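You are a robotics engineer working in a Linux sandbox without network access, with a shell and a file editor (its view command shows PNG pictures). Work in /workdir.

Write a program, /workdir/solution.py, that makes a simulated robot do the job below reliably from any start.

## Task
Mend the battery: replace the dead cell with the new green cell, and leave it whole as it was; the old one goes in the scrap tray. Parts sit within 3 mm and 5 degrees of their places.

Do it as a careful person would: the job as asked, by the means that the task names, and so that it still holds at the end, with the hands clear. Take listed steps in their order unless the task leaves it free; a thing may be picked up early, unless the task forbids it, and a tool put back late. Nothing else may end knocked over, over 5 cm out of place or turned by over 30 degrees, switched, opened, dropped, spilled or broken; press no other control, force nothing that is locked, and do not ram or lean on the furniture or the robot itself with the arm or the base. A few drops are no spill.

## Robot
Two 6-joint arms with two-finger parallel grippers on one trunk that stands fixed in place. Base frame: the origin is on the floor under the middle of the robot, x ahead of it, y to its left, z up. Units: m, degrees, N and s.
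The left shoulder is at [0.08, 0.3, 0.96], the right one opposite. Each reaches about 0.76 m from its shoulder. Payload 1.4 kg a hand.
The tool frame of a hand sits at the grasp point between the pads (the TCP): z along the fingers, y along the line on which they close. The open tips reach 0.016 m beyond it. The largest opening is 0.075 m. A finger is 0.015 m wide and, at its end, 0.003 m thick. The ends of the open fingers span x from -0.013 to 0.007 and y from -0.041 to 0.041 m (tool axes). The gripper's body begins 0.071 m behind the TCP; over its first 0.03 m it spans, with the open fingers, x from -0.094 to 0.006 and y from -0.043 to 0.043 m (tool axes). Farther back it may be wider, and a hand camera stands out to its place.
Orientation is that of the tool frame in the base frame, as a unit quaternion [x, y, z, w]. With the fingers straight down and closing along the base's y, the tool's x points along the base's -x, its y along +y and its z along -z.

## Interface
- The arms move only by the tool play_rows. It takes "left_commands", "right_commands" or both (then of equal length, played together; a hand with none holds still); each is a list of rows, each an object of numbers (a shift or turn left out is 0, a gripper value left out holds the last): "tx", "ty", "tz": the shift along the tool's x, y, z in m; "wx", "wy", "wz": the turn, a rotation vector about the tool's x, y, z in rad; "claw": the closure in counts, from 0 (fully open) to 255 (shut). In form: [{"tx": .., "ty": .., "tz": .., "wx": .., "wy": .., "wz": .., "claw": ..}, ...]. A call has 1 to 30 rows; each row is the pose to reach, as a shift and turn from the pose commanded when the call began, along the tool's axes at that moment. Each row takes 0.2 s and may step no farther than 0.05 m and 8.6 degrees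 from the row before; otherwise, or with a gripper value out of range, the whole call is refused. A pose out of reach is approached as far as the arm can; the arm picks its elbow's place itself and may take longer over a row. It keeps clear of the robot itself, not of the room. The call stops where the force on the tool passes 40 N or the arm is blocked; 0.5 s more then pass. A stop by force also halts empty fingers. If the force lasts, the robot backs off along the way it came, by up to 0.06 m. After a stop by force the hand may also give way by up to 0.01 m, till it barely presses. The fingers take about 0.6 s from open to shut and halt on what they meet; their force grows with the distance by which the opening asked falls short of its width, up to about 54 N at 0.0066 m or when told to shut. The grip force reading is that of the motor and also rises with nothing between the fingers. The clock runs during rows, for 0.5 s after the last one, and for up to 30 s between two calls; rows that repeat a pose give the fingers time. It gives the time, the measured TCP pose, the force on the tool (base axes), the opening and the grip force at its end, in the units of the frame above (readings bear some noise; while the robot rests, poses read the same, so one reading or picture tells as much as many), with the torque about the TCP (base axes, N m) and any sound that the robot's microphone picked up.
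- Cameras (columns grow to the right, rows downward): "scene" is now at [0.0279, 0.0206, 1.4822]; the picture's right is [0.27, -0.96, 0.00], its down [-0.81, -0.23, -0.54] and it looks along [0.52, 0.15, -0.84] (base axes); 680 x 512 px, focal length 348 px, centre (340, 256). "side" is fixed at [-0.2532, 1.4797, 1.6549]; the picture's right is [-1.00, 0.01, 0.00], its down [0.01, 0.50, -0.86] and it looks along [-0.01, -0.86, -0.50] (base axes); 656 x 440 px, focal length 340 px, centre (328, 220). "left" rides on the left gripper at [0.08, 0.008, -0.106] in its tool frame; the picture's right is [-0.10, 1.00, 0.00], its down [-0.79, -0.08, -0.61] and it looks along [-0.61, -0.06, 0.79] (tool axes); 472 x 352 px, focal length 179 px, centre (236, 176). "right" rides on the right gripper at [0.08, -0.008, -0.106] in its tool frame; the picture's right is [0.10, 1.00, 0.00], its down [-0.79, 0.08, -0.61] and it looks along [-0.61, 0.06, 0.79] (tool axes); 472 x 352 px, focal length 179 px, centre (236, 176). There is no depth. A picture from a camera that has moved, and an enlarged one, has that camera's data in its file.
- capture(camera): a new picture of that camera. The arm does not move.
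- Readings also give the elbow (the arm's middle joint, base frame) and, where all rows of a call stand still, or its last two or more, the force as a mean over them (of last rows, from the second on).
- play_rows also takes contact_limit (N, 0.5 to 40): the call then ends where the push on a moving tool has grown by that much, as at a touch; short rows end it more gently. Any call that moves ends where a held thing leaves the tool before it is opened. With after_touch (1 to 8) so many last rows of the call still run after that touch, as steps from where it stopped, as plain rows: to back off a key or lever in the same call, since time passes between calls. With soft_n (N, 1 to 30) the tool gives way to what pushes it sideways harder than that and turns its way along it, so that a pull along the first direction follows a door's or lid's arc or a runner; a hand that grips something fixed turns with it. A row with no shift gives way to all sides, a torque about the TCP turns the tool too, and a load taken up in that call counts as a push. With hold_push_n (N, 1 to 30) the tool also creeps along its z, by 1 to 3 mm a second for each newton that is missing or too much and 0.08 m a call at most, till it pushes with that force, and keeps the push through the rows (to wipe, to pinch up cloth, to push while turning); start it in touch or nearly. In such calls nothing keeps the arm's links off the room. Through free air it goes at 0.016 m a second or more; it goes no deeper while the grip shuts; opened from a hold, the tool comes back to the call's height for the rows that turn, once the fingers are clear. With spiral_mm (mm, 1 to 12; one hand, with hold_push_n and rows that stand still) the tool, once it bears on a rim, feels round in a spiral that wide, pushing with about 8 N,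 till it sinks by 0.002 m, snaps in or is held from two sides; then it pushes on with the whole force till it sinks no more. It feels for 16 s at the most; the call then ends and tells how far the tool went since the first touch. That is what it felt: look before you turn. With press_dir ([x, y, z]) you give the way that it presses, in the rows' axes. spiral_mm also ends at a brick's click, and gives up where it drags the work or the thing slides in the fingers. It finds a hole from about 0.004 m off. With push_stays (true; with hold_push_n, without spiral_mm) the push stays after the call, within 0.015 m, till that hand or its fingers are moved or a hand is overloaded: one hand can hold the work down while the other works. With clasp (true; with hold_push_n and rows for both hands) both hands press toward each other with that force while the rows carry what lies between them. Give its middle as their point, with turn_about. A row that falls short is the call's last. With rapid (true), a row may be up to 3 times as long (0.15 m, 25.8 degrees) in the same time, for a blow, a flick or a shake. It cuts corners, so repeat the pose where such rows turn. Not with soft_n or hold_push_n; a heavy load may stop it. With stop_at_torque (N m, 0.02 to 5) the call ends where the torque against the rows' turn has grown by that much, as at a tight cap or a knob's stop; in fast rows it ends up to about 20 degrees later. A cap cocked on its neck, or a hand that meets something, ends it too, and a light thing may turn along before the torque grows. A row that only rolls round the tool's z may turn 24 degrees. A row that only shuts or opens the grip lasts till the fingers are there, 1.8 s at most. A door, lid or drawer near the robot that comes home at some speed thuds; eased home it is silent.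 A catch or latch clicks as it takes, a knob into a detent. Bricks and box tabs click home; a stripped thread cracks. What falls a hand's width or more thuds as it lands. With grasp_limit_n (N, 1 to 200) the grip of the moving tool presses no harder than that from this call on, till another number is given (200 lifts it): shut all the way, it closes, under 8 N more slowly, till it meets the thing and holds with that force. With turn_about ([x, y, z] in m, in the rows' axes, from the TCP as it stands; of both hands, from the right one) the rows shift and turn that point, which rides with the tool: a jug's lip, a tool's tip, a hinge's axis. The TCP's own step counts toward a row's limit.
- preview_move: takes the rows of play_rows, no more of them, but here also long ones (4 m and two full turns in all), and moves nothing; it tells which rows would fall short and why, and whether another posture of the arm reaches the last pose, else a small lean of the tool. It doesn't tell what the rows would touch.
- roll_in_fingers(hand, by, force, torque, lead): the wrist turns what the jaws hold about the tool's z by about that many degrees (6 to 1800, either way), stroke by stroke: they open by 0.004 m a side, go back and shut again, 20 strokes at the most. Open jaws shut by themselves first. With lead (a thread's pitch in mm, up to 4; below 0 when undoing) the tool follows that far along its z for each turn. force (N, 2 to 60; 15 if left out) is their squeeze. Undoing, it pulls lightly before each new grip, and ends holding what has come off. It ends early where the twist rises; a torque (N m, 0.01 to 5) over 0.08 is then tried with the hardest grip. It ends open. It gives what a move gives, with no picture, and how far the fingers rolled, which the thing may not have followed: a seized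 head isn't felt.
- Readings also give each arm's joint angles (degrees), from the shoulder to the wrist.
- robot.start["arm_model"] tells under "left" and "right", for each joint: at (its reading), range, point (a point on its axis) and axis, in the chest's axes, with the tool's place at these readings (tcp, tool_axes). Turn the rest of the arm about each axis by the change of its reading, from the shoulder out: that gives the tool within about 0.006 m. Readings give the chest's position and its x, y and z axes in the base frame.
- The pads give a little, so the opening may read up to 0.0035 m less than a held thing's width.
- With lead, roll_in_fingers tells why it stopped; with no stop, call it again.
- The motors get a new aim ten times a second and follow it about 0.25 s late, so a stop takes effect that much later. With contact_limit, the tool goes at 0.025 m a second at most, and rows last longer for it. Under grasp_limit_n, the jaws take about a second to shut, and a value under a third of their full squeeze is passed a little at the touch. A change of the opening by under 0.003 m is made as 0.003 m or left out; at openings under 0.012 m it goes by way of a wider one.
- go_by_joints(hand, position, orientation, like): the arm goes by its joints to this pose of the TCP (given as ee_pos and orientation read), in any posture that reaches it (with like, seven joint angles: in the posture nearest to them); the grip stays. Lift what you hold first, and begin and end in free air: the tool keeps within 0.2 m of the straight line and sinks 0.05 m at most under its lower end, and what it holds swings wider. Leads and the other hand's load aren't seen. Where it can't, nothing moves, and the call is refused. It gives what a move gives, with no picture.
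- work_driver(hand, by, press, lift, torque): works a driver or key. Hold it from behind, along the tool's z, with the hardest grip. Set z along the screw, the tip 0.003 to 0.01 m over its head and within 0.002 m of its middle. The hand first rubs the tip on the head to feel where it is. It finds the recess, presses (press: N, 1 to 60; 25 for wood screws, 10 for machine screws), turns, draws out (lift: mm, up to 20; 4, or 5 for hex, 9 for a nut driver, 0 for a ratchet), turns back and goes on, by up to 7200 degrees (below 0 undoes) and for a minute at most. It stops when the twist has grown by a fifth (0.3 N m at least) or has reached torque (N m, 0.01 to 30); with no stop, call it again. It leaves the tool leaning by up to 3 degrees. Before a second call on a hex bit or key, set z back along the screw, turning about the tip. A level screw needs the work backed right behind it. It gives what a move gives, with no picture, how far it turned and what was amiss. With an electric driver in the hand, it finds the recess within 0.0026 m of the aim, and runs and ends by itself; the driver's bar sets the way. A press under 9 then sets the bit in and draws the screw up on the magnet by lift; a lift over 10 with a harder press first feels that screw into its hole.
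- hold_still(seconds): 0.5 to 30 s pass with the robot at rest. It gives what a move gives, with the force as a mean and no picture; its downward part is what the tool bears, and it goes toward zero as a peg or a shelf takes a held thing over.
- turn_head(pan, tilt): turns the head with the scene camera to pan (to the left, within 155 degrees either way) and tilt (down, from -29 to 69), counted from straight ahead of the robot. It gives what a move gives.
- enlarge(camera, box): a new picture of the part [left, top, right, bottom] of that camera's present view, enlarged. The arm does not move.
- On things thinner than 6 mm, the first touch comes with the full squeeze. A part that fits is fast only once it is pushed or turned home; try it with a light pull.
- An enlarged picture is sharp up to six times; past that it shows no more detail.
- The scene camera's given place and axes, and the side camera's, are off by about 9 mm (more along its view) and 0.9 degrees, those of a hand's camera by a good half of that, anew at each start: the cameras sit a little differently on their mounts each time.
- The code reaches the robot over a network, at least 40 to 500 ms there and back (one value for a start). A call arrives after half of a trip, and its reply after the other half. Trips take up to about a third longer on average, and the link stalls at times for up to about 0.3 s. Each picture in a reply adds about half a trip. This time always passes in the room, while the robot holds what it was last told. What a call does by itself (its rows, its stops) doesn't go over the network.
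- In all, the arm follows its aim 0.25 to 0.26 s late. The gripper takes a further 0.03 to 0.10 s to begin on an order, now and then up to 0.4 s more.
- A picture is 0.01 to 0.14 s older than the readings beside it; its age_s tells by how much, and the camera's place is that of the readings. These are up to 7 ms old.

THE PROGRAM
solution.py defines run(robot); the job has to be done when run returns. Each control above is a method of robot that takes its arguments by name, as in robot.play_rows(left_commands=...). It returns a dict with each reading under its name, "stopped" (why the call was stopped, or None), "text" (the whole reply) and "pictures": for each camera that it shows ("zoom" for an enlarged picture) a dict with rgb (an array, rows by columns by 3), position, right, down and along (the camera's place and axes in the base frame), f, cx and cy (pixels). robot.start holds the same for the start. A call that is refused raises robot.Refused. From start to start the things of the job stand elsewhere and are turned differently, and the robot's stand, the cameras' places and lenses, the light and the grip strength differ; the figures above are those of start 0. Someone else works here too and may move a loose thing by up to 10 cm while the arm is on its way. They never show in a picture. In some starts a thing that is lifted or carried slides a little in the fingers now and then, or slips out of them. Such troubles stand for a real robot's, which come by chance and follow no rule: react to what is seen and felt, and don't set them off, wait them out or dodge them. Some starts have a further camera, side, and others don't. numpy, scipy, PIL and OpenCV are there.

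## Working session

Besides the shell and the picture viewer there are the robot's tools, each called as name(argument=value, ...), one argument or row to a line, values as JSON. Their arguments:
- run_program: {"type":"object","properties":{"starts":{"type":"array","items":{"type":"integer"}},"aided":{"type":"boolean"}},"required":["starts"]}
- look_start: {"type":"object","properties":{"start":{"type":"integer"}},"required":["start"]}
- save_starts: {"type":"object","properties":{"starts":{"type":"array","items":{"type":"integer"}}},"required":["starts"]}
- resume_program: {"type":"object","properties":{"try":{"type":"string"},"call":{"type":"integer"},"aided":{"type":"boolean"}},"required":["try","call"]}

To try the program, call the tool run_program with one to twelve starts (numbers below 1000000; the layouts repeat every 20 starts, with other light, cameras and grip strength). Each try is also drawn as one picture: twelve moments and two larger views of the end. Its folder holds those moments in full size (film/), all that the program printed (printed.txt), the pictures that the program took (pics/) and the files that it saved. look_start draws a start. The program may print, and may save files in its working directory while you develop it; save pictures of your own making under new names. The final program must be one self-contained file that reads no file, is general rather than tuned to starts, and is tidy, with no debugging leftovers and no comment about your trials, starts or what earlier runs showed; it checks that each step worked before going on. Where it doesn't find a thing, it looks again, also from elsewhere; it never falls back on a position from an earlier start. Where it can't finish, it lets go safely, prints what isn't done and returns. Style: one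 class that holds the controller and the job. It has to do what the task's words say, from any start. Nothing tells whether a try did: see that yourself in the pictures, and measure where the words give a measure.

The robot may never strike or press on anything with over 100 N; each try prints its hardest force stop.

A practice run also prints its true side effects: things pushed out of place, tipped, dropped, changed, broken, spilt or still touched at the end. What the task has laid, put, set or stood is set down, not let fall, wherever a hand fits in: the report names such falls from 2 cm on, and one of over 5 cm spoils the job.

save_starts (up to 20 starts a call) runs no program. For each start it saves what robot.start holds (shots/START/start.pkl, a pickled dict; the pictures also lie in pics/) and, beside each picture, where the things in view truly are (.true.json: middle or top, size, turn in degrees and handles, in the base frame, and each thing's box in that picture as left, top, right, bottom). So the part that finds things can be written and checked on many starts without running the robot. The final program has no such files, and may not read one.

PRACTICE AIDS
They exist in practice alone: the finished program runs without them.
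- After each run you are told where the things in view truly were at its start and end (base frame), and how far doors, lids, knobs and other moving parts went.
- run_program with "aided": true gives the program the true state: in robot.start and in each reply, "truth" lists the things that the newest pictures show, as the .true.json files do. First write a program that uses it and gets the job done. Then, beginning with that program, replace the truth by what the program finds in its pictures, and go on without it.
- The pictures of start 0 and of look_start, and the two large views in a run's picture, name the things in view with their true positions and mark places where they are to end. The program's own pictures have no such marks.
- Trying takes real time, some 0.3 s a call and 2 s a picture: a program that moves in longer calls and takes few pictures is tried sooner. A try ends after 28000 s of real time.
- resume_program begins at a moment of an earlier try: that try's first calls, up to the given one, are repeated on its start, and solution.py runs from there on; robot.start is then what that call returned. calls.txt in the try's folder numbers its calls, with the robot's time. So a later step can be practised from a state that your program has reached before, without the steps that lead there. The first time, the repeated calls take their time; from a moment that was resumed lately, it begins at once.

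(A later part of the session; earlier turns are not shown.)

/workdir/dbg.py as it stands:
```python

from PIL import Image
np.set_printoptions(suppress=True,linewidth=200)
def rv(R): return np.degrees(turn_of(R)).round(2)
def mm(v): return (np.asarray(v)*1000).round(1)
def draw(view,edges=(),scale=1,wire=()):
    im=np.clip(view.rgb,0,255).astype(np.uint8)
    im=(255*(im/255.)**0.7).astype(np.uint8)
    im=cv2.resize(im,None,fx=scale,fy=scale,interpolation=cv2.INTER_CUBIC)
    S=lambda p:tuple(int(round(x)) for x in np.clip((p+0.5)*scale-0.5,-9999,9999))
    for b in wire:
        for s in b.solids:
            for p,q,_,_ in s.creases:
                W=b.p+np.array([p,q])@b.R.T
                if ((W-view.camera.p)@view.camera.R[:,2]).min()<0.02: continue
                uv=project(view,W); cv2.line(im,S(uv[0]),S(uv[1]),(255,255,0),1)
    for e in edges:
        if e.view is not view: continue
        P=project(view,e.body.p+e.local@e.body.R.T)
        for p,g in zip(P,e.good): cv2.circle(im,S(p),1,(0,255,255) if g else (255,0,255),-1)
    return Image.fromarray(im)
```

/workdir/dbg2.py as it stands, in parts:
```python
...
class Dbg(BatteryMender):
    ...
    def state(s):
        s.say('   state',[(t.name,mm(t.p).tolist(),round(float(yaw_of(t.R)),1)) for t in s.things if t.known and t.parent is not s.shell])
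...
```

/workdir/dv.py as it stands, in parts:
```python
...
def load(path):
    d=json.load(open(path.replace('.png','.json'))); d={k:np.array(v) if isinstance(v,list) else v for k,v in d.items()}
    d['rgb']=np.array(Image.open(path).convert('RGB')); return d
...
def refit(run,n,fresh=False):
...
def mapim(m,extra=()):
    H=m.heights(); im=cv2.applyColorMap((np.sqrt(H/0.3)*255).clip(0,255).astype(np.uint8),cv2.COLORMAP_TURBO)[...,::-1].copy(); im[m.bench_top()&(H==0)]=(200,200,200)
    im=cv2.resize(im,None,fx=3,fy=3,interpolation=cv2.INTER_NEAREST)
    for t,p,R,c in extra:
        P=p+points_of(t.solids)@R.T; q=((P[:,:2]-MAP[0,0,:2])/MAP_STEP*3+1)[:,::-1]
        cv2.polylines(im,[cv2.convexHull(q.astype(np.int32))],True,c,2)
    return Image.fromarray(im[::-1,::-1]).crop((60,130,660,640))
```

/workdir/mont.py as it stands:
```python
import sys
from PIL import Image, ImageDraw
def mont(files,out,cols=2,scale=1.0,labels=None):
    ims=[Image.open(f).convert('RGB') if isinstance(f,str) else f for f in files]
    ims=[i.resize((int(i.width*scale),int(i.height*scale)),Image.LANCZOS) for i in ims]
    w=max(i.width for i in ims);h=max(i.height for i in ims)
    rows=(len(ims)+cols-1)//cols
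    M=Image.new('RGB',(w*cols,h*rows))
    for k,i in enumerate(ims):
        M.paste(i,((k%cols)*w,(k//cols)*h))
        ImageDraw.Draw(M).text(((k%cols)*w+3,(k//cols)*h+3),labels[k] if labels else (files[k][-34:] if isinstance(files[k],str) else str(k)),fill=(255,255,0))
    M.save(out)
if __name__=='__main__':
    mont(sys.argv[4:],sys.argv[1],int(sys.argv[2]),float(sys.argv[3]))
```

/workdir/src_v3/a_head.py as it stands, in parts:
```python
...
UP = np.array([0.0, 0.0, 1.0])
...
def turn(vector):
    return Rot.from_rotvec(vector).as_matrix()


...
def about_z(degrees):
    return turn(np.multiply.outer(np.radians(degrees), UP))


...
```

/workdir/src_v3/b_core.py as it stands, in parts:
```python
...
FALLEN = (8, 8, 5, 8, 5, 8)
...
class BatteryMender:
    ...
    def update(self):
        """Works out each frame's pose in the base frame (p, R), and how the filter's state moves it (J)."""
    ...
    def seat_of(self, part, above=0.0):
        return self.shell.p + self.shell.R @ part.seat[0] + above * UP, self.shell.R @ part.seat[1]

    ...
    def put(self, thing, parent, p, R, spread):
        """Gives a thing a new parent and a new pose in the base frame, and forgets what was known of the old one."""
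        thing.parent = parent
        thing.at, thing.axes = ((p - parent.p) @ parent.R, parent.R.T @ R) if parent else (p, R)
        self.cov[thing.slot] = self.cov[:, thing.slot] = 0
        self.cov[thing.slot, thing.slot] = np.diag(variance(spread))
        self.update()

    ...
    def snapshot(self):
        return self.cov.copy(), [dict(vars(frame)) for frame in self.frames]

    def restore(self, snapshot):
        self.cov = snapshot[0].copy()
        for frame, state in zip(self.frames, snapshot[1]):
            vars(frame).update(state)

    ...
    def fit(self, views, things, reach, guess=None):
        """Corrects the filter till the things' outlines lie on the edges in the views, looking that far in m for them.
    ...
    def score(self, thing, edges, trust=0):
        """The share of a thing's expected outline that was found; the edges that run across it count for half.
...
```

```bash
cd /workdir && cat a.txt b.txt | cut -c1-400; ps aux | grep -E "simall|sim.py" | head
```

```text
0 1 OK 37s battery:l>0.48,0.19,-75 cover:l~>0.56,0.26,-75 clamp:l~>0.35,0.34,30 dead:l>0.65,0.02,-45 MOVED new cell [387. 105.] 68 MOVED clamp strip [395. 388.] 22 MOVED cover [554. 310.] -55 battery:l>0.48,0.24,-25   
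0 2 OK 36s battery:l>0.48,0.19,-75 cover:l~>0.56,0.26,-75 clamp:l~>0.35,0.34,30 dead:l>0.65,0.02,-45 MOVED new cell [410. 206.] 52 MOVED clamp strip [395. 349.] 46 MOVED cover [612. 218.] -48 battery:l>0.48,0.24,-25   
0 3 FAILED 40s battery:l>0.48,0.19,-75 cover:l~>0.56,0.26,-75 clamp:l~>0.35,0.34,30 dead:l>0.65,0.02,-45 MOVED new cell [423. 205.] 84 new:l~>0.42,0.12,60 MOVED clamp strip [314. 368.] 31   ['Trouble: there is no room to move the clamp strip']
1 1 OK 38s cover:l~>0.40,0.32,-90 clamp:l~>0.57,0.23,-75 dead:l>0.60,-0.02,-34 MOVED new cell [478.  42.] 149 MOVED clamp strip [537. 316.] -81 MOVED cover [399. 280.] -87   
1 2 OK 44s cover:l~>0.40,0.32,-90 clamp:l~>0.57,0.23,-75 dead:l>0.60,-0.02,-34 MOVED new cell [394. 117.] 202 MOVED clamp strip [629. 181.] -53 MOVED cover [326. 369.] -114 cover:l~>0.38,0.33,-90   
1 3 OK 38s cover:l~>0.40,0.32,-90 clamp:l~>0.57,0.23,-75 dead:l>0.60,-0.02,-34 MOVED new cell [414. 108.] 201 MOVED clamp strip [553. 321.] -63 MOVED cover [376. 401.] -130   
2 1 OK 53s battery:l>0.47,0.27,-86 cover:l~>0.37,0.34,-90 clamp:l~>0.54,0.15,-90 dead:l>0.41,0.05,44 MOVED new cell [389. 176.] 137 MOVED clamp strip [538. 198.] -70 MOVED cover [387. 294.] -75 battery:l>0.47,0.22,-16   
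2 2 OK 52s battery:l>0.47,0.27,-86 cover:l~>0.37,0.34,-90 clamp:l~>0.54,0.15,-90 dead:l>0.41,0.05,44 MOVED new cell [408. 177.] 113 MOVED clamp strip [581. 111.] -76 MOVED cover [387. 384.] -82 battery:l>0.47,0.22,-16   
2 3 OK 49s battery:l>0.47,0.27,-86 cover:l~>0.37,0.34,-90 clamp:l~>0.54,0.15,-90 dead:l>0.41,0.05,44 MOVED new cell [406. 168.] 140 MOVED clamp strip [579. 204.] -71 MOVED cover [345. 433.] -78 cover:l~>0.38,0.26,-90 battery:l>0.47,0.22,-16   
3 1 OK 50s cover:l~>0.57,0.21,-60 clamp:l~>0.43,0.26,-60 dead:r>0.59,-0.12,149 MOVED new cell [589.  84.] -14 MOVED clamp strip [393. 348.] -66 MOVED cover [499. 258.] -56   
3 2 OK 48s cover:l~>0.57,0.21,-60 clamp:l~>0.43,0.26,-60 dead:r>0.59,-0.12,149 MOVED new cell [485.  79.] 33 MOVED clamp strip [478. 275.] -78 clamp:l~>0.45,0.26,-60 MOVED cover [500. 180.] -88   
3 3 OK 46s cover:l~>0.57,0.21,-60 clamp:l~>0.43,0.26,-60 dead:r>0.59,-0.12,149 MOVED new cell [525. 150.] 39 MOVED clamp strip [394. 288.] -59 MOVED cover [518. 176.] -41   
4 1 OK 35s MOVED new cell [489. 136.] -38 battery:l>0.43,0.25,-96 cover:l~>0.53,0.31,-90 clamp:l~>0.33,0.35,45 dead:l>0.50,0.04,-71 MOVED clamp strip [379. 404.] 37 MOVED cover [522. 358.] -70 battery:l>0.49,0.30,-26   
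10 1 FAILED 34s battery:l>0.43,0.31,-85 cover:l~>0.54,0.32,-75 clamp:l~>0.48,0.51,0 dead:l>0.63,0.03,-17 MOVED new cell [510.  71.] 35 MOVED clamp strip [403. 562.] 4   ['Trouble: there is no room to move the clamp strip']
10 2 OK 32s battery:l>0.43,0.31,-85 cover:l~>0.54,0.32,-75 clamp:l~>0.48,0.51,0 dead:l>0.63,0.03,-17 MOVED new cell [491. 110.] 45 MOVED clamp strip [554. 498.] 15 MOVED cover [597. 277.] -53 battery:l>0.50,0.27,-35   
10 3 OK 33s battery:l>0.43,0.31,-85 cover:l~>0.54,0.32,-75 clamp:l~>0.48,0.51,0 dead:l>0.63,0.03,-17 MOVED new cell [505. 135.] 58 MOVED clamp strip [515. 572.] 19 MOVED cover [506. 352.] -74 battery:l>0.50,0.27,-35   
11 1 OK 23s MOVED new cell [492. 137.] -99 battery:l>0.44,0.30,-92 cover:l~>0.59,0.27,-45 clamp:l~>0.32,0.40,45 dead:l>0.56,0.11,-163 MOVED clamp strip [319. 360.] 48 MOVED cover [604. 216.] -61 battery:l>0.57,0.27,-52   
11 2 OK 28s MOVED new cell [409. 212.] -45 new:l>0.46,0.51,-30 battery:l>0.44,0.29,-82 cover:l~>0.59,0.29,-45 clamp:l~>0.32,0.40,45 dead:l>0.56,0.11,17 MOVED clamp strip [366. 419.] 27 MOVED cover [666. 274.] -30 cover:l~>0.63,0.26,-30 battery:l>0.57,0.27,-52   
11 3 OK 30s MOVED new cell [429. 204.] -46 new:l>0.46,0.51,-30 battery:l>0.44,0.29,-82 cover:l~>0.59,0.29,-45 clamp:l~>0.32,0.40,45 dead:l>0.56,0.11,17 MOVED clamp strip [380. 444.] 40 MOVED cover [615. 243.] -32 battery:l>0.57,0.27,-52   
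12 1 OK 33s battery:l>0.38,0.27,-68 cover:l~>0.56,0.11,-60 clamp:l~>0.30,0.11,-45 dead:l>0.59,-0.10,-44 MOVED new cell [508.   8.] -157 new:l>0.45,0.05,-120 MOVED clamp strip [367.  50.] -47 MOVED cover [614. 116.] -48 battery:l>0.45,0.18,-28   
12 2 OK 34s battery:l>0.38,0.27,-68 cover:l~>0.56,0.11,-60 clamp:l~>0.30,0.11,-45 dead:l>0.59,-0.10,-44 MOVED new cell [424.  83.] -104 MOVED clamp strip [366. 165.] -77 MOVED cover [597.  79.] -46 battery:l>0.45,0.18,-28   
12 3 OK 47s battery:l>0.38,0.27,-68 cover:l~>0.56,0.11,-60 clamp:l~>0.30,0.11,-45 dead:l>0.59,-0.10,-44 MOVED new cell [445.  75.] -105 MOVED clamp strip [266. 144.] -44 clamp:r>0.42,0.05,-60 MOVED cover [537. 209.] -48 battery:l>0.45,0.18,-28   
13 1 OK 46s battery:l>0.54,0.14,-80 cover:l~>0.40,0.32,-75 clamp:l~>0.33,0.31,-75 dead:l>0.44,0.04,36 MOVED new cell [423. 130.] -44 MOVED clamp strip [297. 396.] -81 MOVED cover [399. 280.] -72 battery:l>0.53,0.16,-30   
13 2 OK 41s battery:l>0.54,0.14,-80 cover:l~>0.40,0.32,-75 clamp:l~>0.33,0.31,-75 dead:l>0.44,0.04,36 MOVED new cell [319. 125.] 2 MOVED clamp strip [333. 351.] -65 MOVED cover [312. 296.] -52 battery:l>0.53,0.16,-30   
13 3 OK 40s battery:l>0.54,0.14,-80 cover:l~>0.40,0.32,-75 clamp:l~>0.33,0.31,-75 dead:l>0.44,0.04,36 MOVED new cell [299. 118.] 3 MOVED clamp strip [313. 401.] -63 MOVED cover [376. 401.] -115 cover:l>0.38,0.30,-90 battery:l>0.53,0.16,-30   
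14 1 OK 50s MOVED new cell [240. 358.] -101 new:l>0.46,0.42,-90 battery:l>0.37,0.31,-73 cover:l~>0.46,0.59,-60 clamp:l~>0.43,0.35,-75 dead:l>0.54,0.15,47 MOVED clamp strip [483. 401.] -65 MOVED cover [396. 538.] -27 battery:l>0.38,0.32,-33   
14 2 OK 50s MOVED new cell [258. 327.] -156 new:l~>0.43,0.45,-150 battery:l>0.37,0.31,-73 cover:l~>0.46,0.59,-60 clamp:l~>0.48,0.31,-90 dead:l>0.54,0.15,47 MOVED clamp strip [502. 365.] -102 MOVED cover [517. 549.] -38 battery:l>0.38,0.32,-33   
14 3 FAILED 38s MOVED new cell [214. 355.] -114   ['Trouble: there is no room to move the new cell']
agent     6406  0.0  0.1   5260  4208 ?        S    16:25   0:00 bash -c bash simall.sh cell,strip,cover '[1,2,3]'; cp sim.txt sim1.txt; bash simall.sh battery '[1,2]'; cp sim.txt sim2.txt
agent     6410  0.0  0.1   5260  4228 ?        S    16:25   0:00 bash simall.sh cell,strip,cover [1,2,3]
agent     6412  0.0  0.0   5260  1948 ?        S    16:25   0:00 bash simall.sh cell,strip,cover [1,2,3]
agent     6707  0.0  0.0   4324  2624 ?        S    16:40   0:00 grep -E simall|sim.py
```

```bash
cd /workdir && ls runs/029_start60 | grep -v fit | head -20; grep -n -E "INJECT|RECOVER|find|truth|FAIL|MISSING|state|step done|Trouble" runs/029_start60/log.txt | cut -c1-330 | head -60; cat runs/029_start60/printed.txt
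```

```text
calls.txt
film
film.png
log.txt
pics
printed.txt
solution.py
state.pkl
state_end.pkl
9:[8 9.3] find battery
22:[20 17.4] find scrap tray
30:[28 24.9] find new cell
32:[33 24.9] == step done True
33:[33 24.9]    state [('battery', [478.3, 245.9, 740.0], -24.9), ('new cell', [386.0, 152.2, 748.8], 64.7), ('scrap tray', [647.1, 37.4, 740.0], -89.6)]
34:[33 24.9] == step done True
35:[33 24.9]    state [('battery', [478.3, 245.9, 740.0], -24.9), ('new cell', [386.0, 152.2, 748.8], 64.7), ('scrap tray', [647.1, 37.4, 740.0], -89.6)]
96:[89 108.4] INJECT cover [474.4 177.3 785.9]
98:[91 111.3] FAIL in pull_off the cover slipped out of the fingers
99:[91 111.3] RECOVER
102:[93 114.7] find cover
111:[106 114.7]    state [('battery', [475.0, 177.0, 740.0], -75.0), ('cover', [453.3, 142.8, 740.0], -69.6), ('new cell', [385.1, 151.6, 751.5], 64.8), ('scrap tray', [648.5, 38.6, 740.0], -89.4)]
112:[106 114.7]    truth [('battery shell', [0.473, 0.167, 0.755], None), ('green cell', [0.381, 0.15, 0.749], None), ('black battery cover', [0.452, 0.166, 0.776], None)]
113:[106 114.7] == step done True
114:[106 114.7]    state [('battery', [475.0, 177.0, 740.0], -75.0), ('cover', [453.3, 142.8, 740.0], -69.6), ('new cell', [385.1, 151.6, 751.5], 64.8), ('scrap tray', [648.5, 38.6, 740.0], -89.4)]
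116:[106 114.7] FAIL in bring_battery there is no room to move the battery
117:[106 114.7] RECOVER
118:[106 114.7]    state [('battery', [475.0, 177.0, 740.0], -75.0), ('cover', [453.3, 142.8, 740.0], -69.6), ('new cell', [385.1, 151.6, 751.5], 64.8), ('scrap tray', [648.5, 38.6, 740.0], -89.4)]
119:[106 114.7]    truth [('battery shell', [0.473, 0.167, 0.755], None), ('green cell', [0.381, 0.15, 0.749], None), ('black battery cover', [0.452, 0.166, 0.776], None)]
121:[106 114.7] FAIL in bring_battery there is no room to move the battery
122:[106 114.7] RECOVER
123:[106 114.7]    state [('battery', [475.0, 177.0, 740.0], -75.0), ('cover', [453.3, 142.8, 740.0], -69.6), ('new cell', [385.1, 151.6, 751.5], 64.8), ('scrap tray', [648.5, 38.6, 740.0], -89.4)]
124:[106 114.7]    truth [('battery shell', [0.473, 0.167, 0.755], None), ('green cell', [0.381, 0.15, 0.749], None), ('black battery cover', [0.452, 0.166, 0.776], None)]
126:[106 114.7] FAIL in bring_battery there is no room to move the battery
127:[106 114.7] RECOVER
128:[106 114.7]    state [('battery', [475.0, 177.0, 740.0], -75.0), ('cover', [453.3, 142.8, 740.0], -69.6), ('new cell', [385.1, 151.6, 751.5], 64.8), ('scrap tray', [648.5, 38.6, 740.0], -89.4)]
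129:[106 114.7]    truth [('battery shell', [0.473, 0.167, 0.755], None), ('green cell', [0.381, 0.15, 0.749], None), ('black battery cover', [0.452, 0.166, 0.776], None)]
131:[106 114.7] FAIL in bring_battery there is no room to move the battery
132:[106 114.7] RECOVER
133:[106 114.7]    state [('battery', [475.0, 177.0, 740.0], -75.0), ('cover', [453.3, 142.8, 740.0], -69.6), ('new cell', [385.1, 151.6, 751.5], 64.8), ('scrap tray', [648.5, 38.6, 740.0], -89.4)]
134:[106 114.7]    truth [('battery shell', [0.473, 0.167, 0.755], None), ('green cell', [0.381, 0.15, 0.749], None), ('black battery cover', [0.452, 0.166, 0.776], None)]
136:[106 114.7] FAIL in bring_battery there is no room to move the battery
137:[106 114.7] RECOVER
138:[106 114.7]    state [('battery', [475.0, 177.0, 740.0], -75.0), ('cover', [453.3, 142.8, 740.0], -69.6), ('new cell', [385.1, 151.6, 751.5], 64.8), ('scrap tray', [648.5, 38.6, 740.0], -89.4)]
139:[106 114.7]    truth [('battery shell', [0.473, 0.167, 0.755], None), ('green cell', [0.381, 0.15, 0.749], None), ('black battery cover', [0.452, 0.166, 0.776], None)]
141:[106 114.7] FAIL in bring_battery there is no room to move the battery
142:[106 114.7] RECOVER
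143:[106 114.7]    state [('battery', [475.0, 177.0, 740.0], -75.0), ('cover', [453.3, 142.8, 740.0], -69.6), ('new cell', [385.1, 151.6, 751.5], 64.8), ('scrap tray', [648.5, 38.6, 740.0], -89.4)]
144:[106 114.7]    truth [('battery shell', [0.473, 0.167, 0.755], None), ('green cell', [0.381, 0.15, 0.749], None), ('black battery cover', [0.452, 0.166, 0.776], None)]
146:[106 114.7] FAIL in bring_battery there is no room to move the battery
147:[106 114.7] == step done False
148:[106 114.7]    state [('battery', [475.0, 177.0, 740.0], -75.0), ('cover', [453.3, 142.8, 740.0], -69.6), ('new cell', [385.1, 151.6, 751.5], 64.8), ('scrap tray', [648.5, 38.6, 740.0], -89.4)]
FAULTS [('cover', '1', 'lift'), ('dead cell', '1', 'mid')]
Trouble: the cover slipped out of the fingers
Trouble: there is no room to move the battery
Trouble: there is no room to move the battery
Trouble: there is no room to move the battery
Trouble: there is no room to move the battery
Trouble: there is no room to move the battery
Trouble: there is no room to move the battery
Trouble: there is no room to move the battery
Not done: taking the clamp strip off; putting the dead cell in the scrap tray; putting the new cell in; fitting the clamp strip; fitting the cover; putting the battery back in its place; the last check
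```

```bash
cd /workdir && sed -n 85,112p runs/029_start60/log.txt | cut -c1-260; ls runs/029_start60/film runs/029_start60/pics | tail -30; ls runs/029_start60/fit*.jpg | tail -12
```

```text
[80 90.5]   fit33 r12 battery:0.87(296/323,51/64)
[81 92.9]        play left 3 [] p [489.4 122.2 773.2] F [0.0, 0.7, 0.8] w 0.075
[82 94.7]        play left 2 [] p [487.9 122.4 770.9] F [-0.7, -0.2, 0.0] w 0.0493
[83 96.0]        play right 3 [] p [506.9  39.9 780.2] F [0.0, -0.6, 1.2] w 0.0
[84 96.9]        play right 1 [] p [507.3  37.7 777.8] F [0.6, -0.6, 1.4] w 0.0
[85 99.1]        play right 8 ['hold_push_n', 'press_dir', 'push_stays'] p [506.   40.8 771.6] F [-2.6, -7.9, 21.9] w 0.0
[86 99.1]    !! None pop
[86 101.4]        play left 8 [] p [488.1 124.2 784.8] F [2.4, 0.1, 0.0] w 0.0493
[87 103.0]        play right 4 [] p [507.4  40.8 789.3] F [2.4, 0.9, -1.4] w 0.0
[88 106.9]        play right 16 [] p [ 241.2 -180.5  960.9] F [-1.1, -0.1, -1.0] w 0.0
[89 108.4]        play left 4 [] p [489.3 123.6 813.4] F [0.0, -0.6, -1.6] w 0.0493
[89 108.4] INJECT cover [474.4 177.3 785.9]
[91 111.3]        play left 2 [] p [491.  121.8 816.4] F [1.2, -0.6, -0.9] w 0.0
[91 111.3] FAIL in pull_off the cover slipped out of the fingers
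[91 111.3] RECOVER
[92 112.8]        play left 2 [] p [489.9 122.2 816. ] F [0.5, 1.0, 0.6] w 0.0748
[93 114.7]        play left 6 [] p [490.5 121.9 867.8] F [0.3, -0.3, -1.3] w 0.0748
[93 114.7] find cover
[96 114.7]   fit34 r12 battery:0.65(208/357,52/68)
[96 114.7]   fit35 r12 battery:0.60(186/338,48/69)
[96 114.7]   fit36 r12 battery:0.41(113/338,48/73)
[98 114.7]   fit37 r12 cover:0.53(123/234,22/45)
[99 114.7]   fit38 r12 cover:0.22(51/206,3/37)
[100 114.7]   fit39 r12 cover:0.11(27/215,0/50)
[104 114.7]   fit40 r12 cover:0.74(86/99,8/15)
[106 114.7]   fit41 r12 cover:0.12(3/96,0/15)
[106 114.7]    state [('battery', [475.0, 177.0, 740.0], -75.0), ('cover', [453.3, 142.8, 740.0], -69.6), ('new cell', [385.1, 151.6, 751.5], 64.8), ('scrap tray', [648.5, 38.6, 740.0], -89.4)]
[106 114.7]    truth [('battery shell', [0.473, 0.167, 0.755], None), ('green cell', [0.381, 0.15, 0.749], None), ('black battery cover', [0.452, 0.166, 0.776], None)]
069_zoom.json
069_zoom.png
070_right.json
070_right.png
076_zoom.json
076_zoom.png
077_left.json
077_left.png
079_zoom.json
079_zoom.png
081_left.json
081_left.png
099_zoom.json
099_zoom.png
100_left.json
100_left.png
101_zoom.json
101_zoom.png
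102_zoom.json
102_zoom.png
103_zoom.json
103_zoom.png
104_zoom.json
104_zoom.png
105_left.json
105_left.png
106_zoom.json
106_zoom.png
107_zoom.json
107_zoom.png
runs/029_start60/fit033_1.jpg
runs/029_start60/fit034_0.jpg
runs/029_start60/fit034_1.jpg
runs/029_start60/fit035_0.jpg
runs/029_start60/fit035_1.jpg
runs/029_start60/fit036_0.jpg
runs/029_start60/fit036_1.jpg
runs/029_start60/fit037_0.jpg
runs/029_start60/fit038_0.jpg
runs/029_start60/fit039_0.jpg
runs/029_start60/fit040_0.jpg
runs/029_start60/fit041_0.jpg
```

View /workdir/runs/029_start60/film.png

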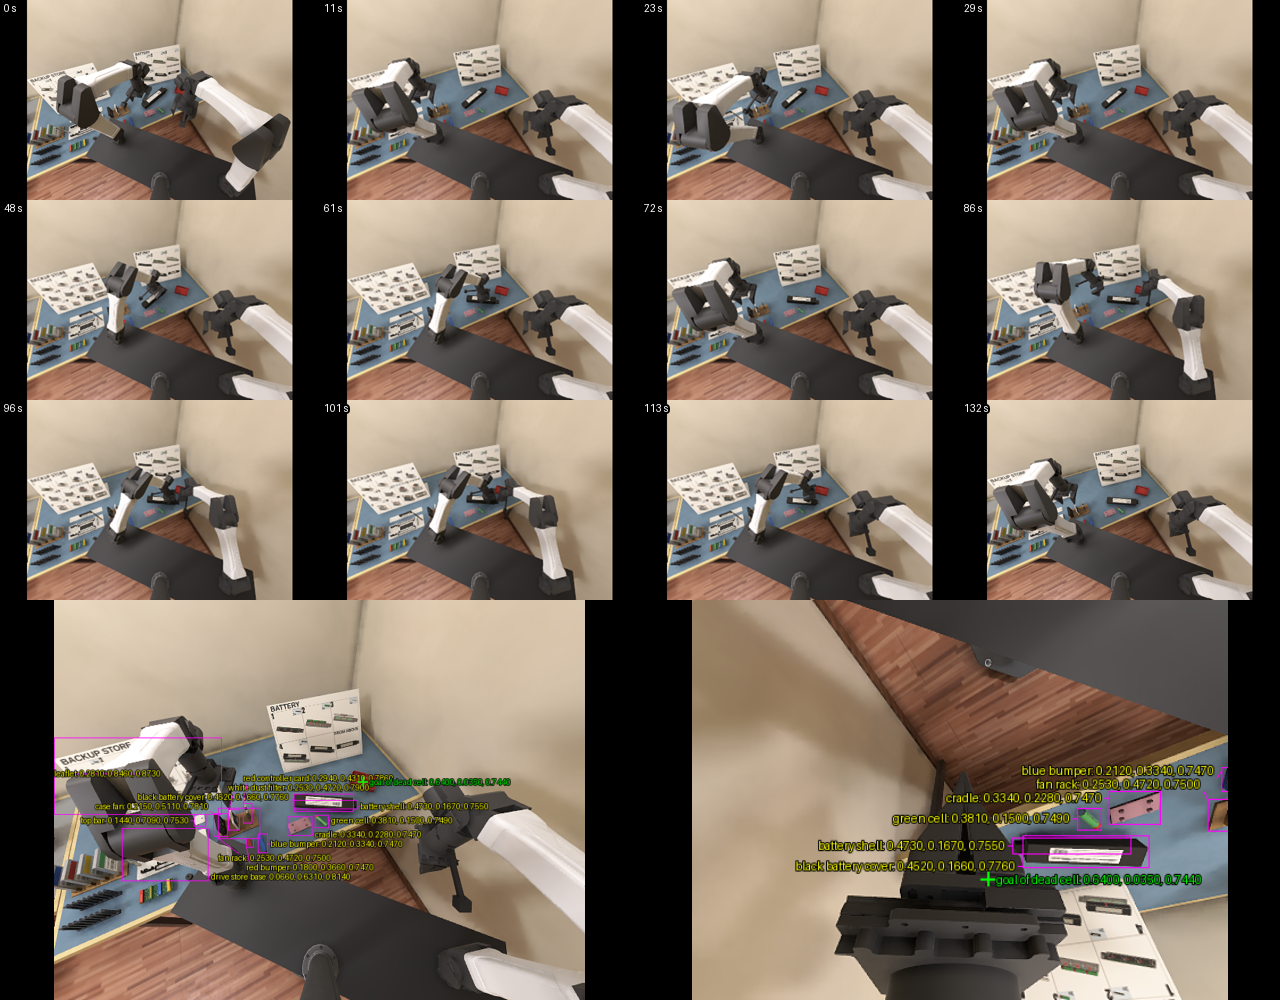

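```bash
cd /workdir && python3 mont.py v/m.png 2 1.0 runs/029_start60/pics/099_zoom.png runs/029_start60/pics/100_left.png runs/029_start60/fit034_0.jpg runs/029_start60/fit034_1.jpg runs/029_start60/fit040_0.jpg runs/029_start60/fit037_0.jpg
```

```text
(no output)
```

View /workdir/v/m.png

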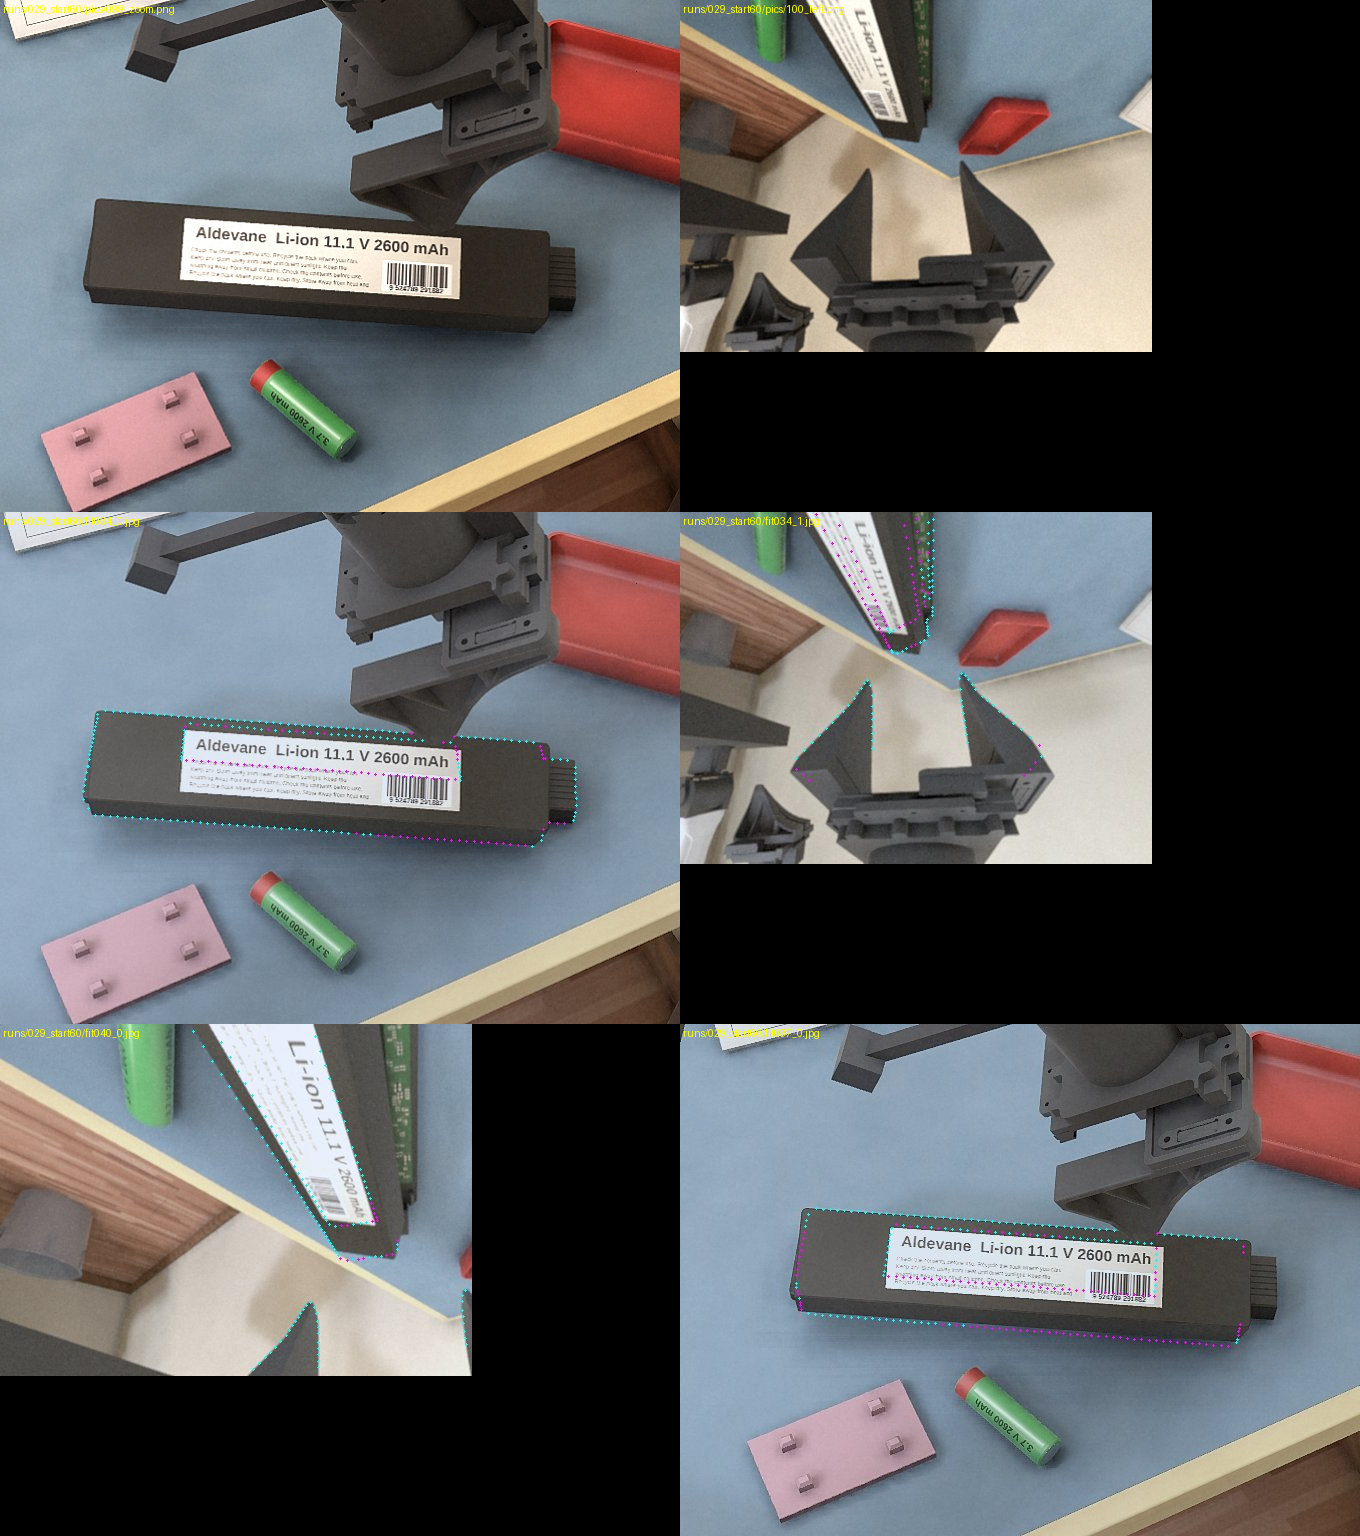

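```bash
cd /workdir && for d in runs/0*; do if grep -q Trouble $d/printed.txt 2>/dev/null; then echo "$d: $(grep -E 'Trouble|FAULTS' $d/printed.txt | sed 's/Trouble: //' | uniq -c | tr '\n' ';' | tr -s ' ' | cut -c1-260)"; fi; done
```

```text
runs/020_start14:  7 the new cell is not where it should be;
runs/020_start17:  1 the left arm was stopped: stopped in row 3 (right hand): the force on the tool passed its limit at 40 N (the readings are from after the stop); the commanded pose is now the measured one; 1 the new cell slipped out of the fingers; 6 there is no room to move
runs/020_start5:  2 the battery is not where it should be;
runs/021_start10:  8 the left arm does not reach that far;
runs/021_start14:  1 the new cell slipped out of the fingers; 6 there is no room to move the new cell;
runs/021_start15:  1 the clamp strip is not where it should be;
runs/021_start17:  1 the cover is not where it should be;
runs/021_start18:  8 the left arm does not reach that far;
runs/021_start4:  8 no hand can take the clamp strip where it has to go;
runs/022_start0:  1 the new cell is not where it should be;
runs/022_start11:  1 the battery is not where it should be; 4 the cover does not go home;
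runs/022_start4:  1 the cover is not where it should be;
runs/022_start8:  1 the battery is not where it should be; 1 the new cell is not where it should be; 1 the cover does not sit in its place;
runs/025_start31:  7 there is no room to move the battery;
runs/026_start44:  1 the cover is not where it should be; 7 the clamp strip does not sit in its place;
runs/026_start54:  1 the new cell is not where it should be; 6 the new cell cannot be found;
runs/027_start45:  1 the left arm was stopped: stopped in row 6 (left hand): the force on the tool passed its limit at 40 N (the readings are from after the stop); the commanded pose is now the measured one;
runs/027_start50:  1 the new cell is not where it should be;
runs/027_start52:  1 the new cell is not where it should be;
runs/029_start60:  1 FAULTS [('cover', '1', 'lift'), ('dead cell', '1', 'mid')]; 1 the cover slipped out of the fingers; 7 there is no room to move the battery;
runs/029_start61:  1 FAULTS [('cover', '1', 'mid')]; 1 the cover slipped out of the fingers;
runs/029_start62:  1 FAULTS [('clamp strip', '*', 'over'), ('dead cell', '1', 'lift')]; 1 the dead cell slipped out of the fingers; 1 the clamp strip slipped out of the fingers;
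runs/029_start63:  1 FAULTS [('new cell', '*', 'over'), ('battery', '1', 'mid')]; 1 the new cell slipped out of the fingers;
runs/029_start66:  1 FAULTS [('cover', '*', 'over'), ('clamp strip', '1', 'mid')]; 1 the clamp strip slipped out of the fingers; 1 the cover slipped out of the fingers;
runs/029_start67:  1 FAULTS [('clamp strip', '1', 'lift'), ('new cell', '*', 'mid')]; 1 the clamp strip slipped out of the fingers; 1 the battery is not where it should be; 1 the new cell slipped out of the fingers; 1 the clamp strip is not where it should be;
```

```bash
cd /workdir && for d in runs/021_start15 runs/021_start17 runs/022_start4 runs/026_start44 runs/022_start8 runs/022_start11 runs/020_start5 runs/022_start0 runs/027_start50 runs/027_start52; do echo "## $d"; n=$(grep -n RECOVER $d/log.txt | head -1 | cut -d: -f1); head -$n $d/log.txt | grep -E "state|clasp|set_down|FAIL" | tail -4 | cut -c1-300; tail -n +$n $d/log.txt | grep state | head -1 | cut -c1-300; done
```

```text
## runs/021_start15
[227 251.6]    state [('battery', [500.9, 211.2, 740.1], -80.1), ('cover', [523.5, 480.2, 740.0], -75.2), ('clamp strip', [399.5, 310.5, 740.1], -74.2), ('dead cell', [620.6, -66.1, 754.4], -44.9), ('scrap tray', [632.8, -71.7, 739.9], -44.6)]
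[227 251.6] clasp clamp strip
[232 260.9] FAIL in clasp the clamp strip is not where it should be
[232 260.9] FAIL in put_in the clamp strip is not where it should be
[234 260.9]    state [('battery', [501.0, 211.1, 740.1], -80.1), ('cover', [523.6, 480.1, 740.0], -75.2), ('clamp strip', [418.5, 263.6, 740.0], -74.3), ('dead cell', [620.6, -66.2, 754.4], -44.9), ('scrap tray', [632.8, -71.8, 739.9], -44.6)]
## runs/021_start17
[92 99.7] set_down cover
[105 113.8]    state [('battery', [482.6, 208.3, 740.1], -74.7), ('cover', [581.2, 242.1, 740.0], -75.7), ('new cell', [429.1, 404.7, 746.9], -110.4), ('scrap tray', [635.1, -9.3, 739.9], -45.3)]
[112 127.8] clasp clamp strip
[135 154.2] FAIL in pull_off the cover is not where it should be
[152 157.7]    state [('battery', [481.2, 211.8, 740.1], -74.2), ('cover', [534.3, 309.9, 740.0], -75.7), ('clamp strip', [477.3, 205.6, 807.5], -75.0), ('new cell', [427.8, 404.9, 746.6], -108.2), ('scrap tray', [634.0, -9.4, 739.9], -44.7)]
## runs/022_start4
[87 95.5] set_down cover
[100 109.1]    state [('battery', [515.0, 279.4, 740.0], -95.5), ('cover', [430.0, 373.0, 740.0], -89.9), ('new cell', [422.0, 153.5, 749.7], -10.1), ('scrap tray', [503.4, 31.1, 739.9], -72.2)]
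[109 126.5] clasp clamp strip
[135 157.2] FAIL in pull_off the cover is not where it should be
[143 160.8]    state [('battery', [520.8, 290.1, 740.1], -94.4), ('cover', [378.1, 408.9, 740.0], -94.7), ('clamp strip', [506.8, 277.6, 809.1], -96.3), ('new cell', [422.1, 153.5, 749.5], -10.2), ('scrap tray', [503.4, 31.0, 739.9], -72.1)]
## runs/026_start44
[115 122.3] clasp clamp strip
[140 150.7] set_down clamp strip
[151 162.1]    state [('battery', [505.8, 289.1, 740.1], -94.7), ('cover', [412.9, 385.6, 740.0], -90.0), ('clamp strip', [573.5, 242.0, 740.0], -89.7), ('new cell', [418.1, 154.0, 749.3], -9.5), ('scrap tray', [498.5, 31.8, 739.9], -72.2)]
[155 168.7] clasp dead cell
[176 190.2]    state [('battery', [507.7, 288.9, 740.1], -94.8), ('cover', [447.4, 414.7, 740.0], -89.5), ('clamp strip', [573.8, 241.1, 740.0], -89.5), ('dead cell', [502.0, 289.2, 814.4], -94.4), ('new cell', [418.1, 153.6, 749.2], -9.3), ('scrap tray', [498.4, 31.4, 739.9], -72.1)]
## runs/022_start8
[30 23.3] clasp battery
[46 45.6] set_down battery
[69 76.0] clasp cover
[91 103.8] FAIL in pull_off the battery is not where it should be
[104 118.5]    state [('battery', [554.7, 227.9, 740.0], -98.8), ('cover', [159.9, 417.2, 982.7], 20.3), ('new cell', [443.9, 158.0, 748.7], -140.2), ('scrap tray', [639.8, 57.2, 740.0], 84.9)]
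## runs/022_start11
[28 22.8] clasp battery
[44 42.3] set_down battery
[66 70.7] clasp cover
[89 99.0] FAIL in pull_off the battery is not where it should be
[100 111.9]    state [('battery', [502.3, 292.7, 740.0], -92.1), ('cover', [163.9, 417.2, 977.1], 20.0), ('new cell', [431.8, 159.0, 747.9], -71.0), ('scrap tray', [560.9, 102.8, 740.0], 45.2)]
## runs/020_start5
[26 21.8]    state [('battery', [487.2, 236.0, 740.0], -51.1), ('new cell', [346.0, 166.5, 748.1], -139.5), ('scrap tray', [655.2, 57.8, 740.0], 15.0)]
[26 21.8] clasp battery
[42 47.5] set_down battery
[61 75.5] FAIL in pull_off the battery is not where it should be
[64 75.5]    state [('battery', [503.6, 118.5, 740.0], -71.6), ('new cell', [344.2, 167.3, 750.7], -139.8), ('scrap tray', [652.6, 57.3, 739.9], 14.8)]
## runs/022_start0
[190 271.3]    state [('battery', [477.1, 215.1, 740.1], -73.0), ('cover', [558.8, 258.6, 739.9], -75.2), ('clamp strip', [383.3, 371.3, 740.0], 30.1), ('dead cell', [653.4, 54.5, 753.3], -44.4), ('new cell', [390.4, 153.8, 749.7], 65.1), ('scrap tray', [652.8, 38.8, 740.0], -89.9)]
[190 271.3] clasp new cell
[199 290.4] FAIL in clasp the new cell is not where it should be
[199 290.4] FAIL in put_in the new cell is not where it should be
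[208 293.6]    state [('battery', [477.0, 215.3, 740.1], -72.9), ('cover', [558.7, 258.8, 739.9], -75.2), ('clamp strip', [383.2, 371.5, 740.0], 30.1), ('dead cell', [653.3, 54.7, 753.4], -44.4), ('new cell', [384.5, 77.0, 749.7], -55.3), ('scrap tray', [652.7, 39.0, 740.0], -89.9)]
## runs/027_start50
[191 243.8]    state [('battery', [436.3, 328.8, 740.0], -81.8), ('cover', [543.2, 305.7, 739.9], -74.8), ('clamp strip', [478.0, 514.9, 740.0], 0.3), ('dead cell', [638.3, 30.2, 754.6], -18.6), ('new cell', [447.4, 91.6, 750.3], 62.8), ('scrap tray', [635.3, 31.7, 740.0], -1.8)]
[191 243.8] clasp new cell
[201 259.6] FAIL in clasp the new cell is not where it should be
[201 259.6] FAIL in put_in the new cell is not where it should be
[206 262.1]    state [('battery', [436.1, 329.0, 740.0], -81.8), ('cover', [543.0, 305.9, 739.9], -74.8), ('clamp strip', [477.8, 515.1, 740.0], 0.3), ('dead cell', [638.0, 30.3, 754.7], -18.6), ('new cell', [481.1, 52.1, 749.2], -30.5), ('scrap tray', [635.1, 31.8, 740.0], -1.8)]
## runs/027_start52
[212 267.0]    state [('battery', [409.2, 243.0, 740.1], -67.0), ('cover', [559.3, 128.5, 739.8], -59.5), ('clamp strip', [304.6, 497.2, 740.0], -60.2), ('dead cell', [591.5, -105.5, 754.5], -44.9), ('new cell', [438.3, 28.3, 749.4], -130.0), ('scrap tray', [592.8, -107.0, 740.0], -44.4)]
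[212 267.0] clasp new cell
[222 282.9] FAIL in clasp the new cell is not where it should be
[222 282.9] FAIL in put_in the new cell is not where it should be
[225 285.6]    state [('battery', [409.0, 243.0, 740.1], -67.0), ('cover', [559.1, 128.5, 739.8], -59.5), ('clamp strip', [304.5, 497.1, 740.0], -60.2), ('dead cell', [591.5, -105.6, 754.4], -44.9), ('new cell', [362.1, 47.7, 748.3], -25.9), ('scrap tray', [592.7, -107.0, 740.0], -44.4)]
```

```bash
cd /workdir && cat > t41.py <<'E'
from sim import *
latest=pickle.load(open('latest.pkl','rb'))
ims=[]
for L,p,yaw,name in((0,(0.314,0.368),31,'strip'),(10,(0.403,0.562),4,'strip'),(14,(0.214,0.355),-114,'new_cell')):
    m=state(latest[L]); t=getattr(m,name)
    mapim(m,[(t,np.r_[p,0.74],about_z(yaw),(255,255,255))]).save(f'v/t{L}.png'); print(latest[L])
E
python3 t41.py; python3 mont.py v/m.png 3 0.9 v/t0.png v/t10.png v/t14.png shots/0/pics/*scene.png shots/10/pics/*scene.png shots/14/pics/*scene.png
```

```text
states/0.pkl
states/10.pkl
states/14.pkl
```

View /workdir/v/m.png

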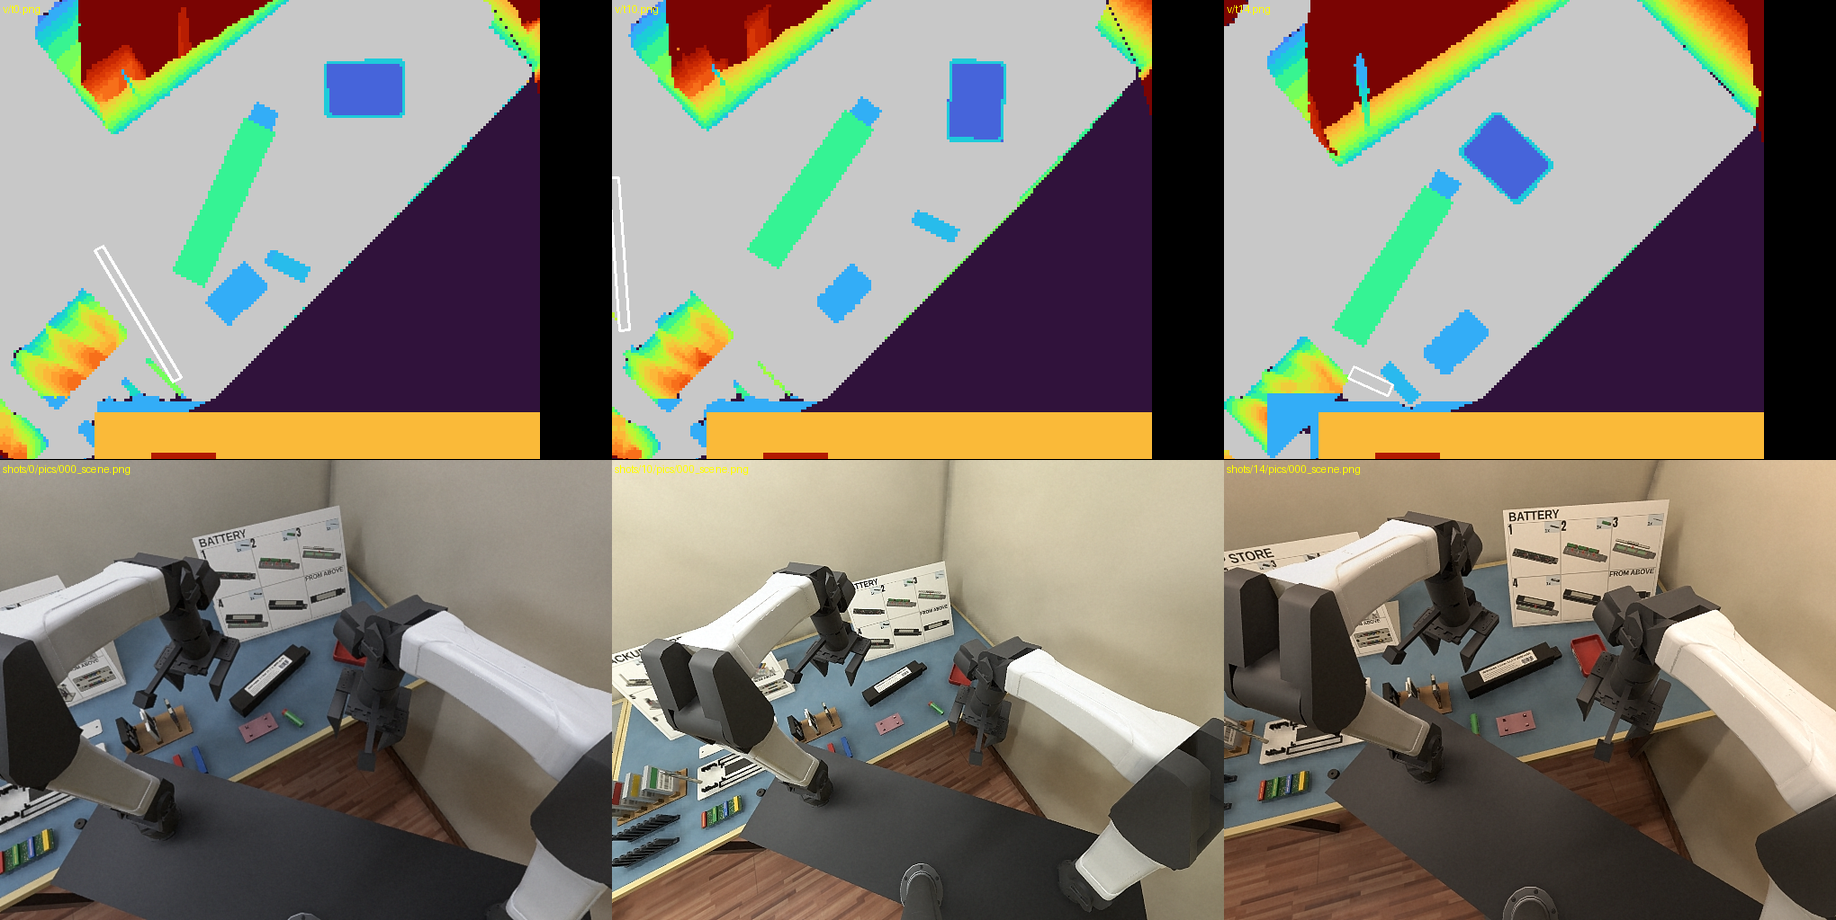

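```bash
cd /workdir && cat > t42.py <<'E'
from dv import *
m,views,things,reach,guess=refit('runs/029_start60',34)
m.update(); part=m.cover; before=m.snapshot()
p,R=m.seat_of(part)
for roll,above in product((0,-15,15,-30,30),(0.002,0.016)):
    t0=time.process_time()
    tip=turn(np.radians(roll)*m.shell.R[:,0])
    m.put(part,m.shell,m.shell.p+tip@(p+above*UP-m.shell.p),tip@R,FALLEN); part.known=True
    e=m.fit(views,[m.shell],0.012)
    print(roll,above,round(m.score(part,e),2),round(m.score(m.shell,e),2),mm(part.p+part.R[:,2]*0.018),rv(m.shell.R.T@part.R),round(time.process_time()-t0,2))
    m.restore(before)
E
python3 t42.py
```

```text
0 0.002 0.56 0.61 [461.3 170.8 771.4] [-21.38   4.16   4.1 ] 0.39
0 0.016 0.23 0.36 [470.3 172.2 779.1] [-2.07  5.32 -2.64] 0.44
-15 0.002 0.24 0.38 [470.3 172.3 775.7] [-12.35   2.73   0.07] 0.47
-15 0.016 0.03 0.13 [481.5 176.2 779.1] [-14.85   4.78   2.96] 0.51
15 0.002 0.91 0.92 [458.3 169.  776. ] [16.66  4.8   1.72] 0.42
15 0.016 0.91 0.92 [458.  168.8 776.7] [16.7   4.89  1.77] 0.33
-30 0.002 0.25 0.35 [472.1 173.2 772.6] [-37.93   3.76  -0.86] 0.34
-30 0.016 0.05 0.13 [488.8 178.9 776.7] [-30.35   5.07  -0.15] 0.35
30 0.002 0.91 0.91 [458.4 169.  776. ] [16.69  4.8   1.73] 0.34
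30 0.016 0.91 0.91 [458.1 168.9 776.5] [16.71  4.89  1.73] 0.45
```

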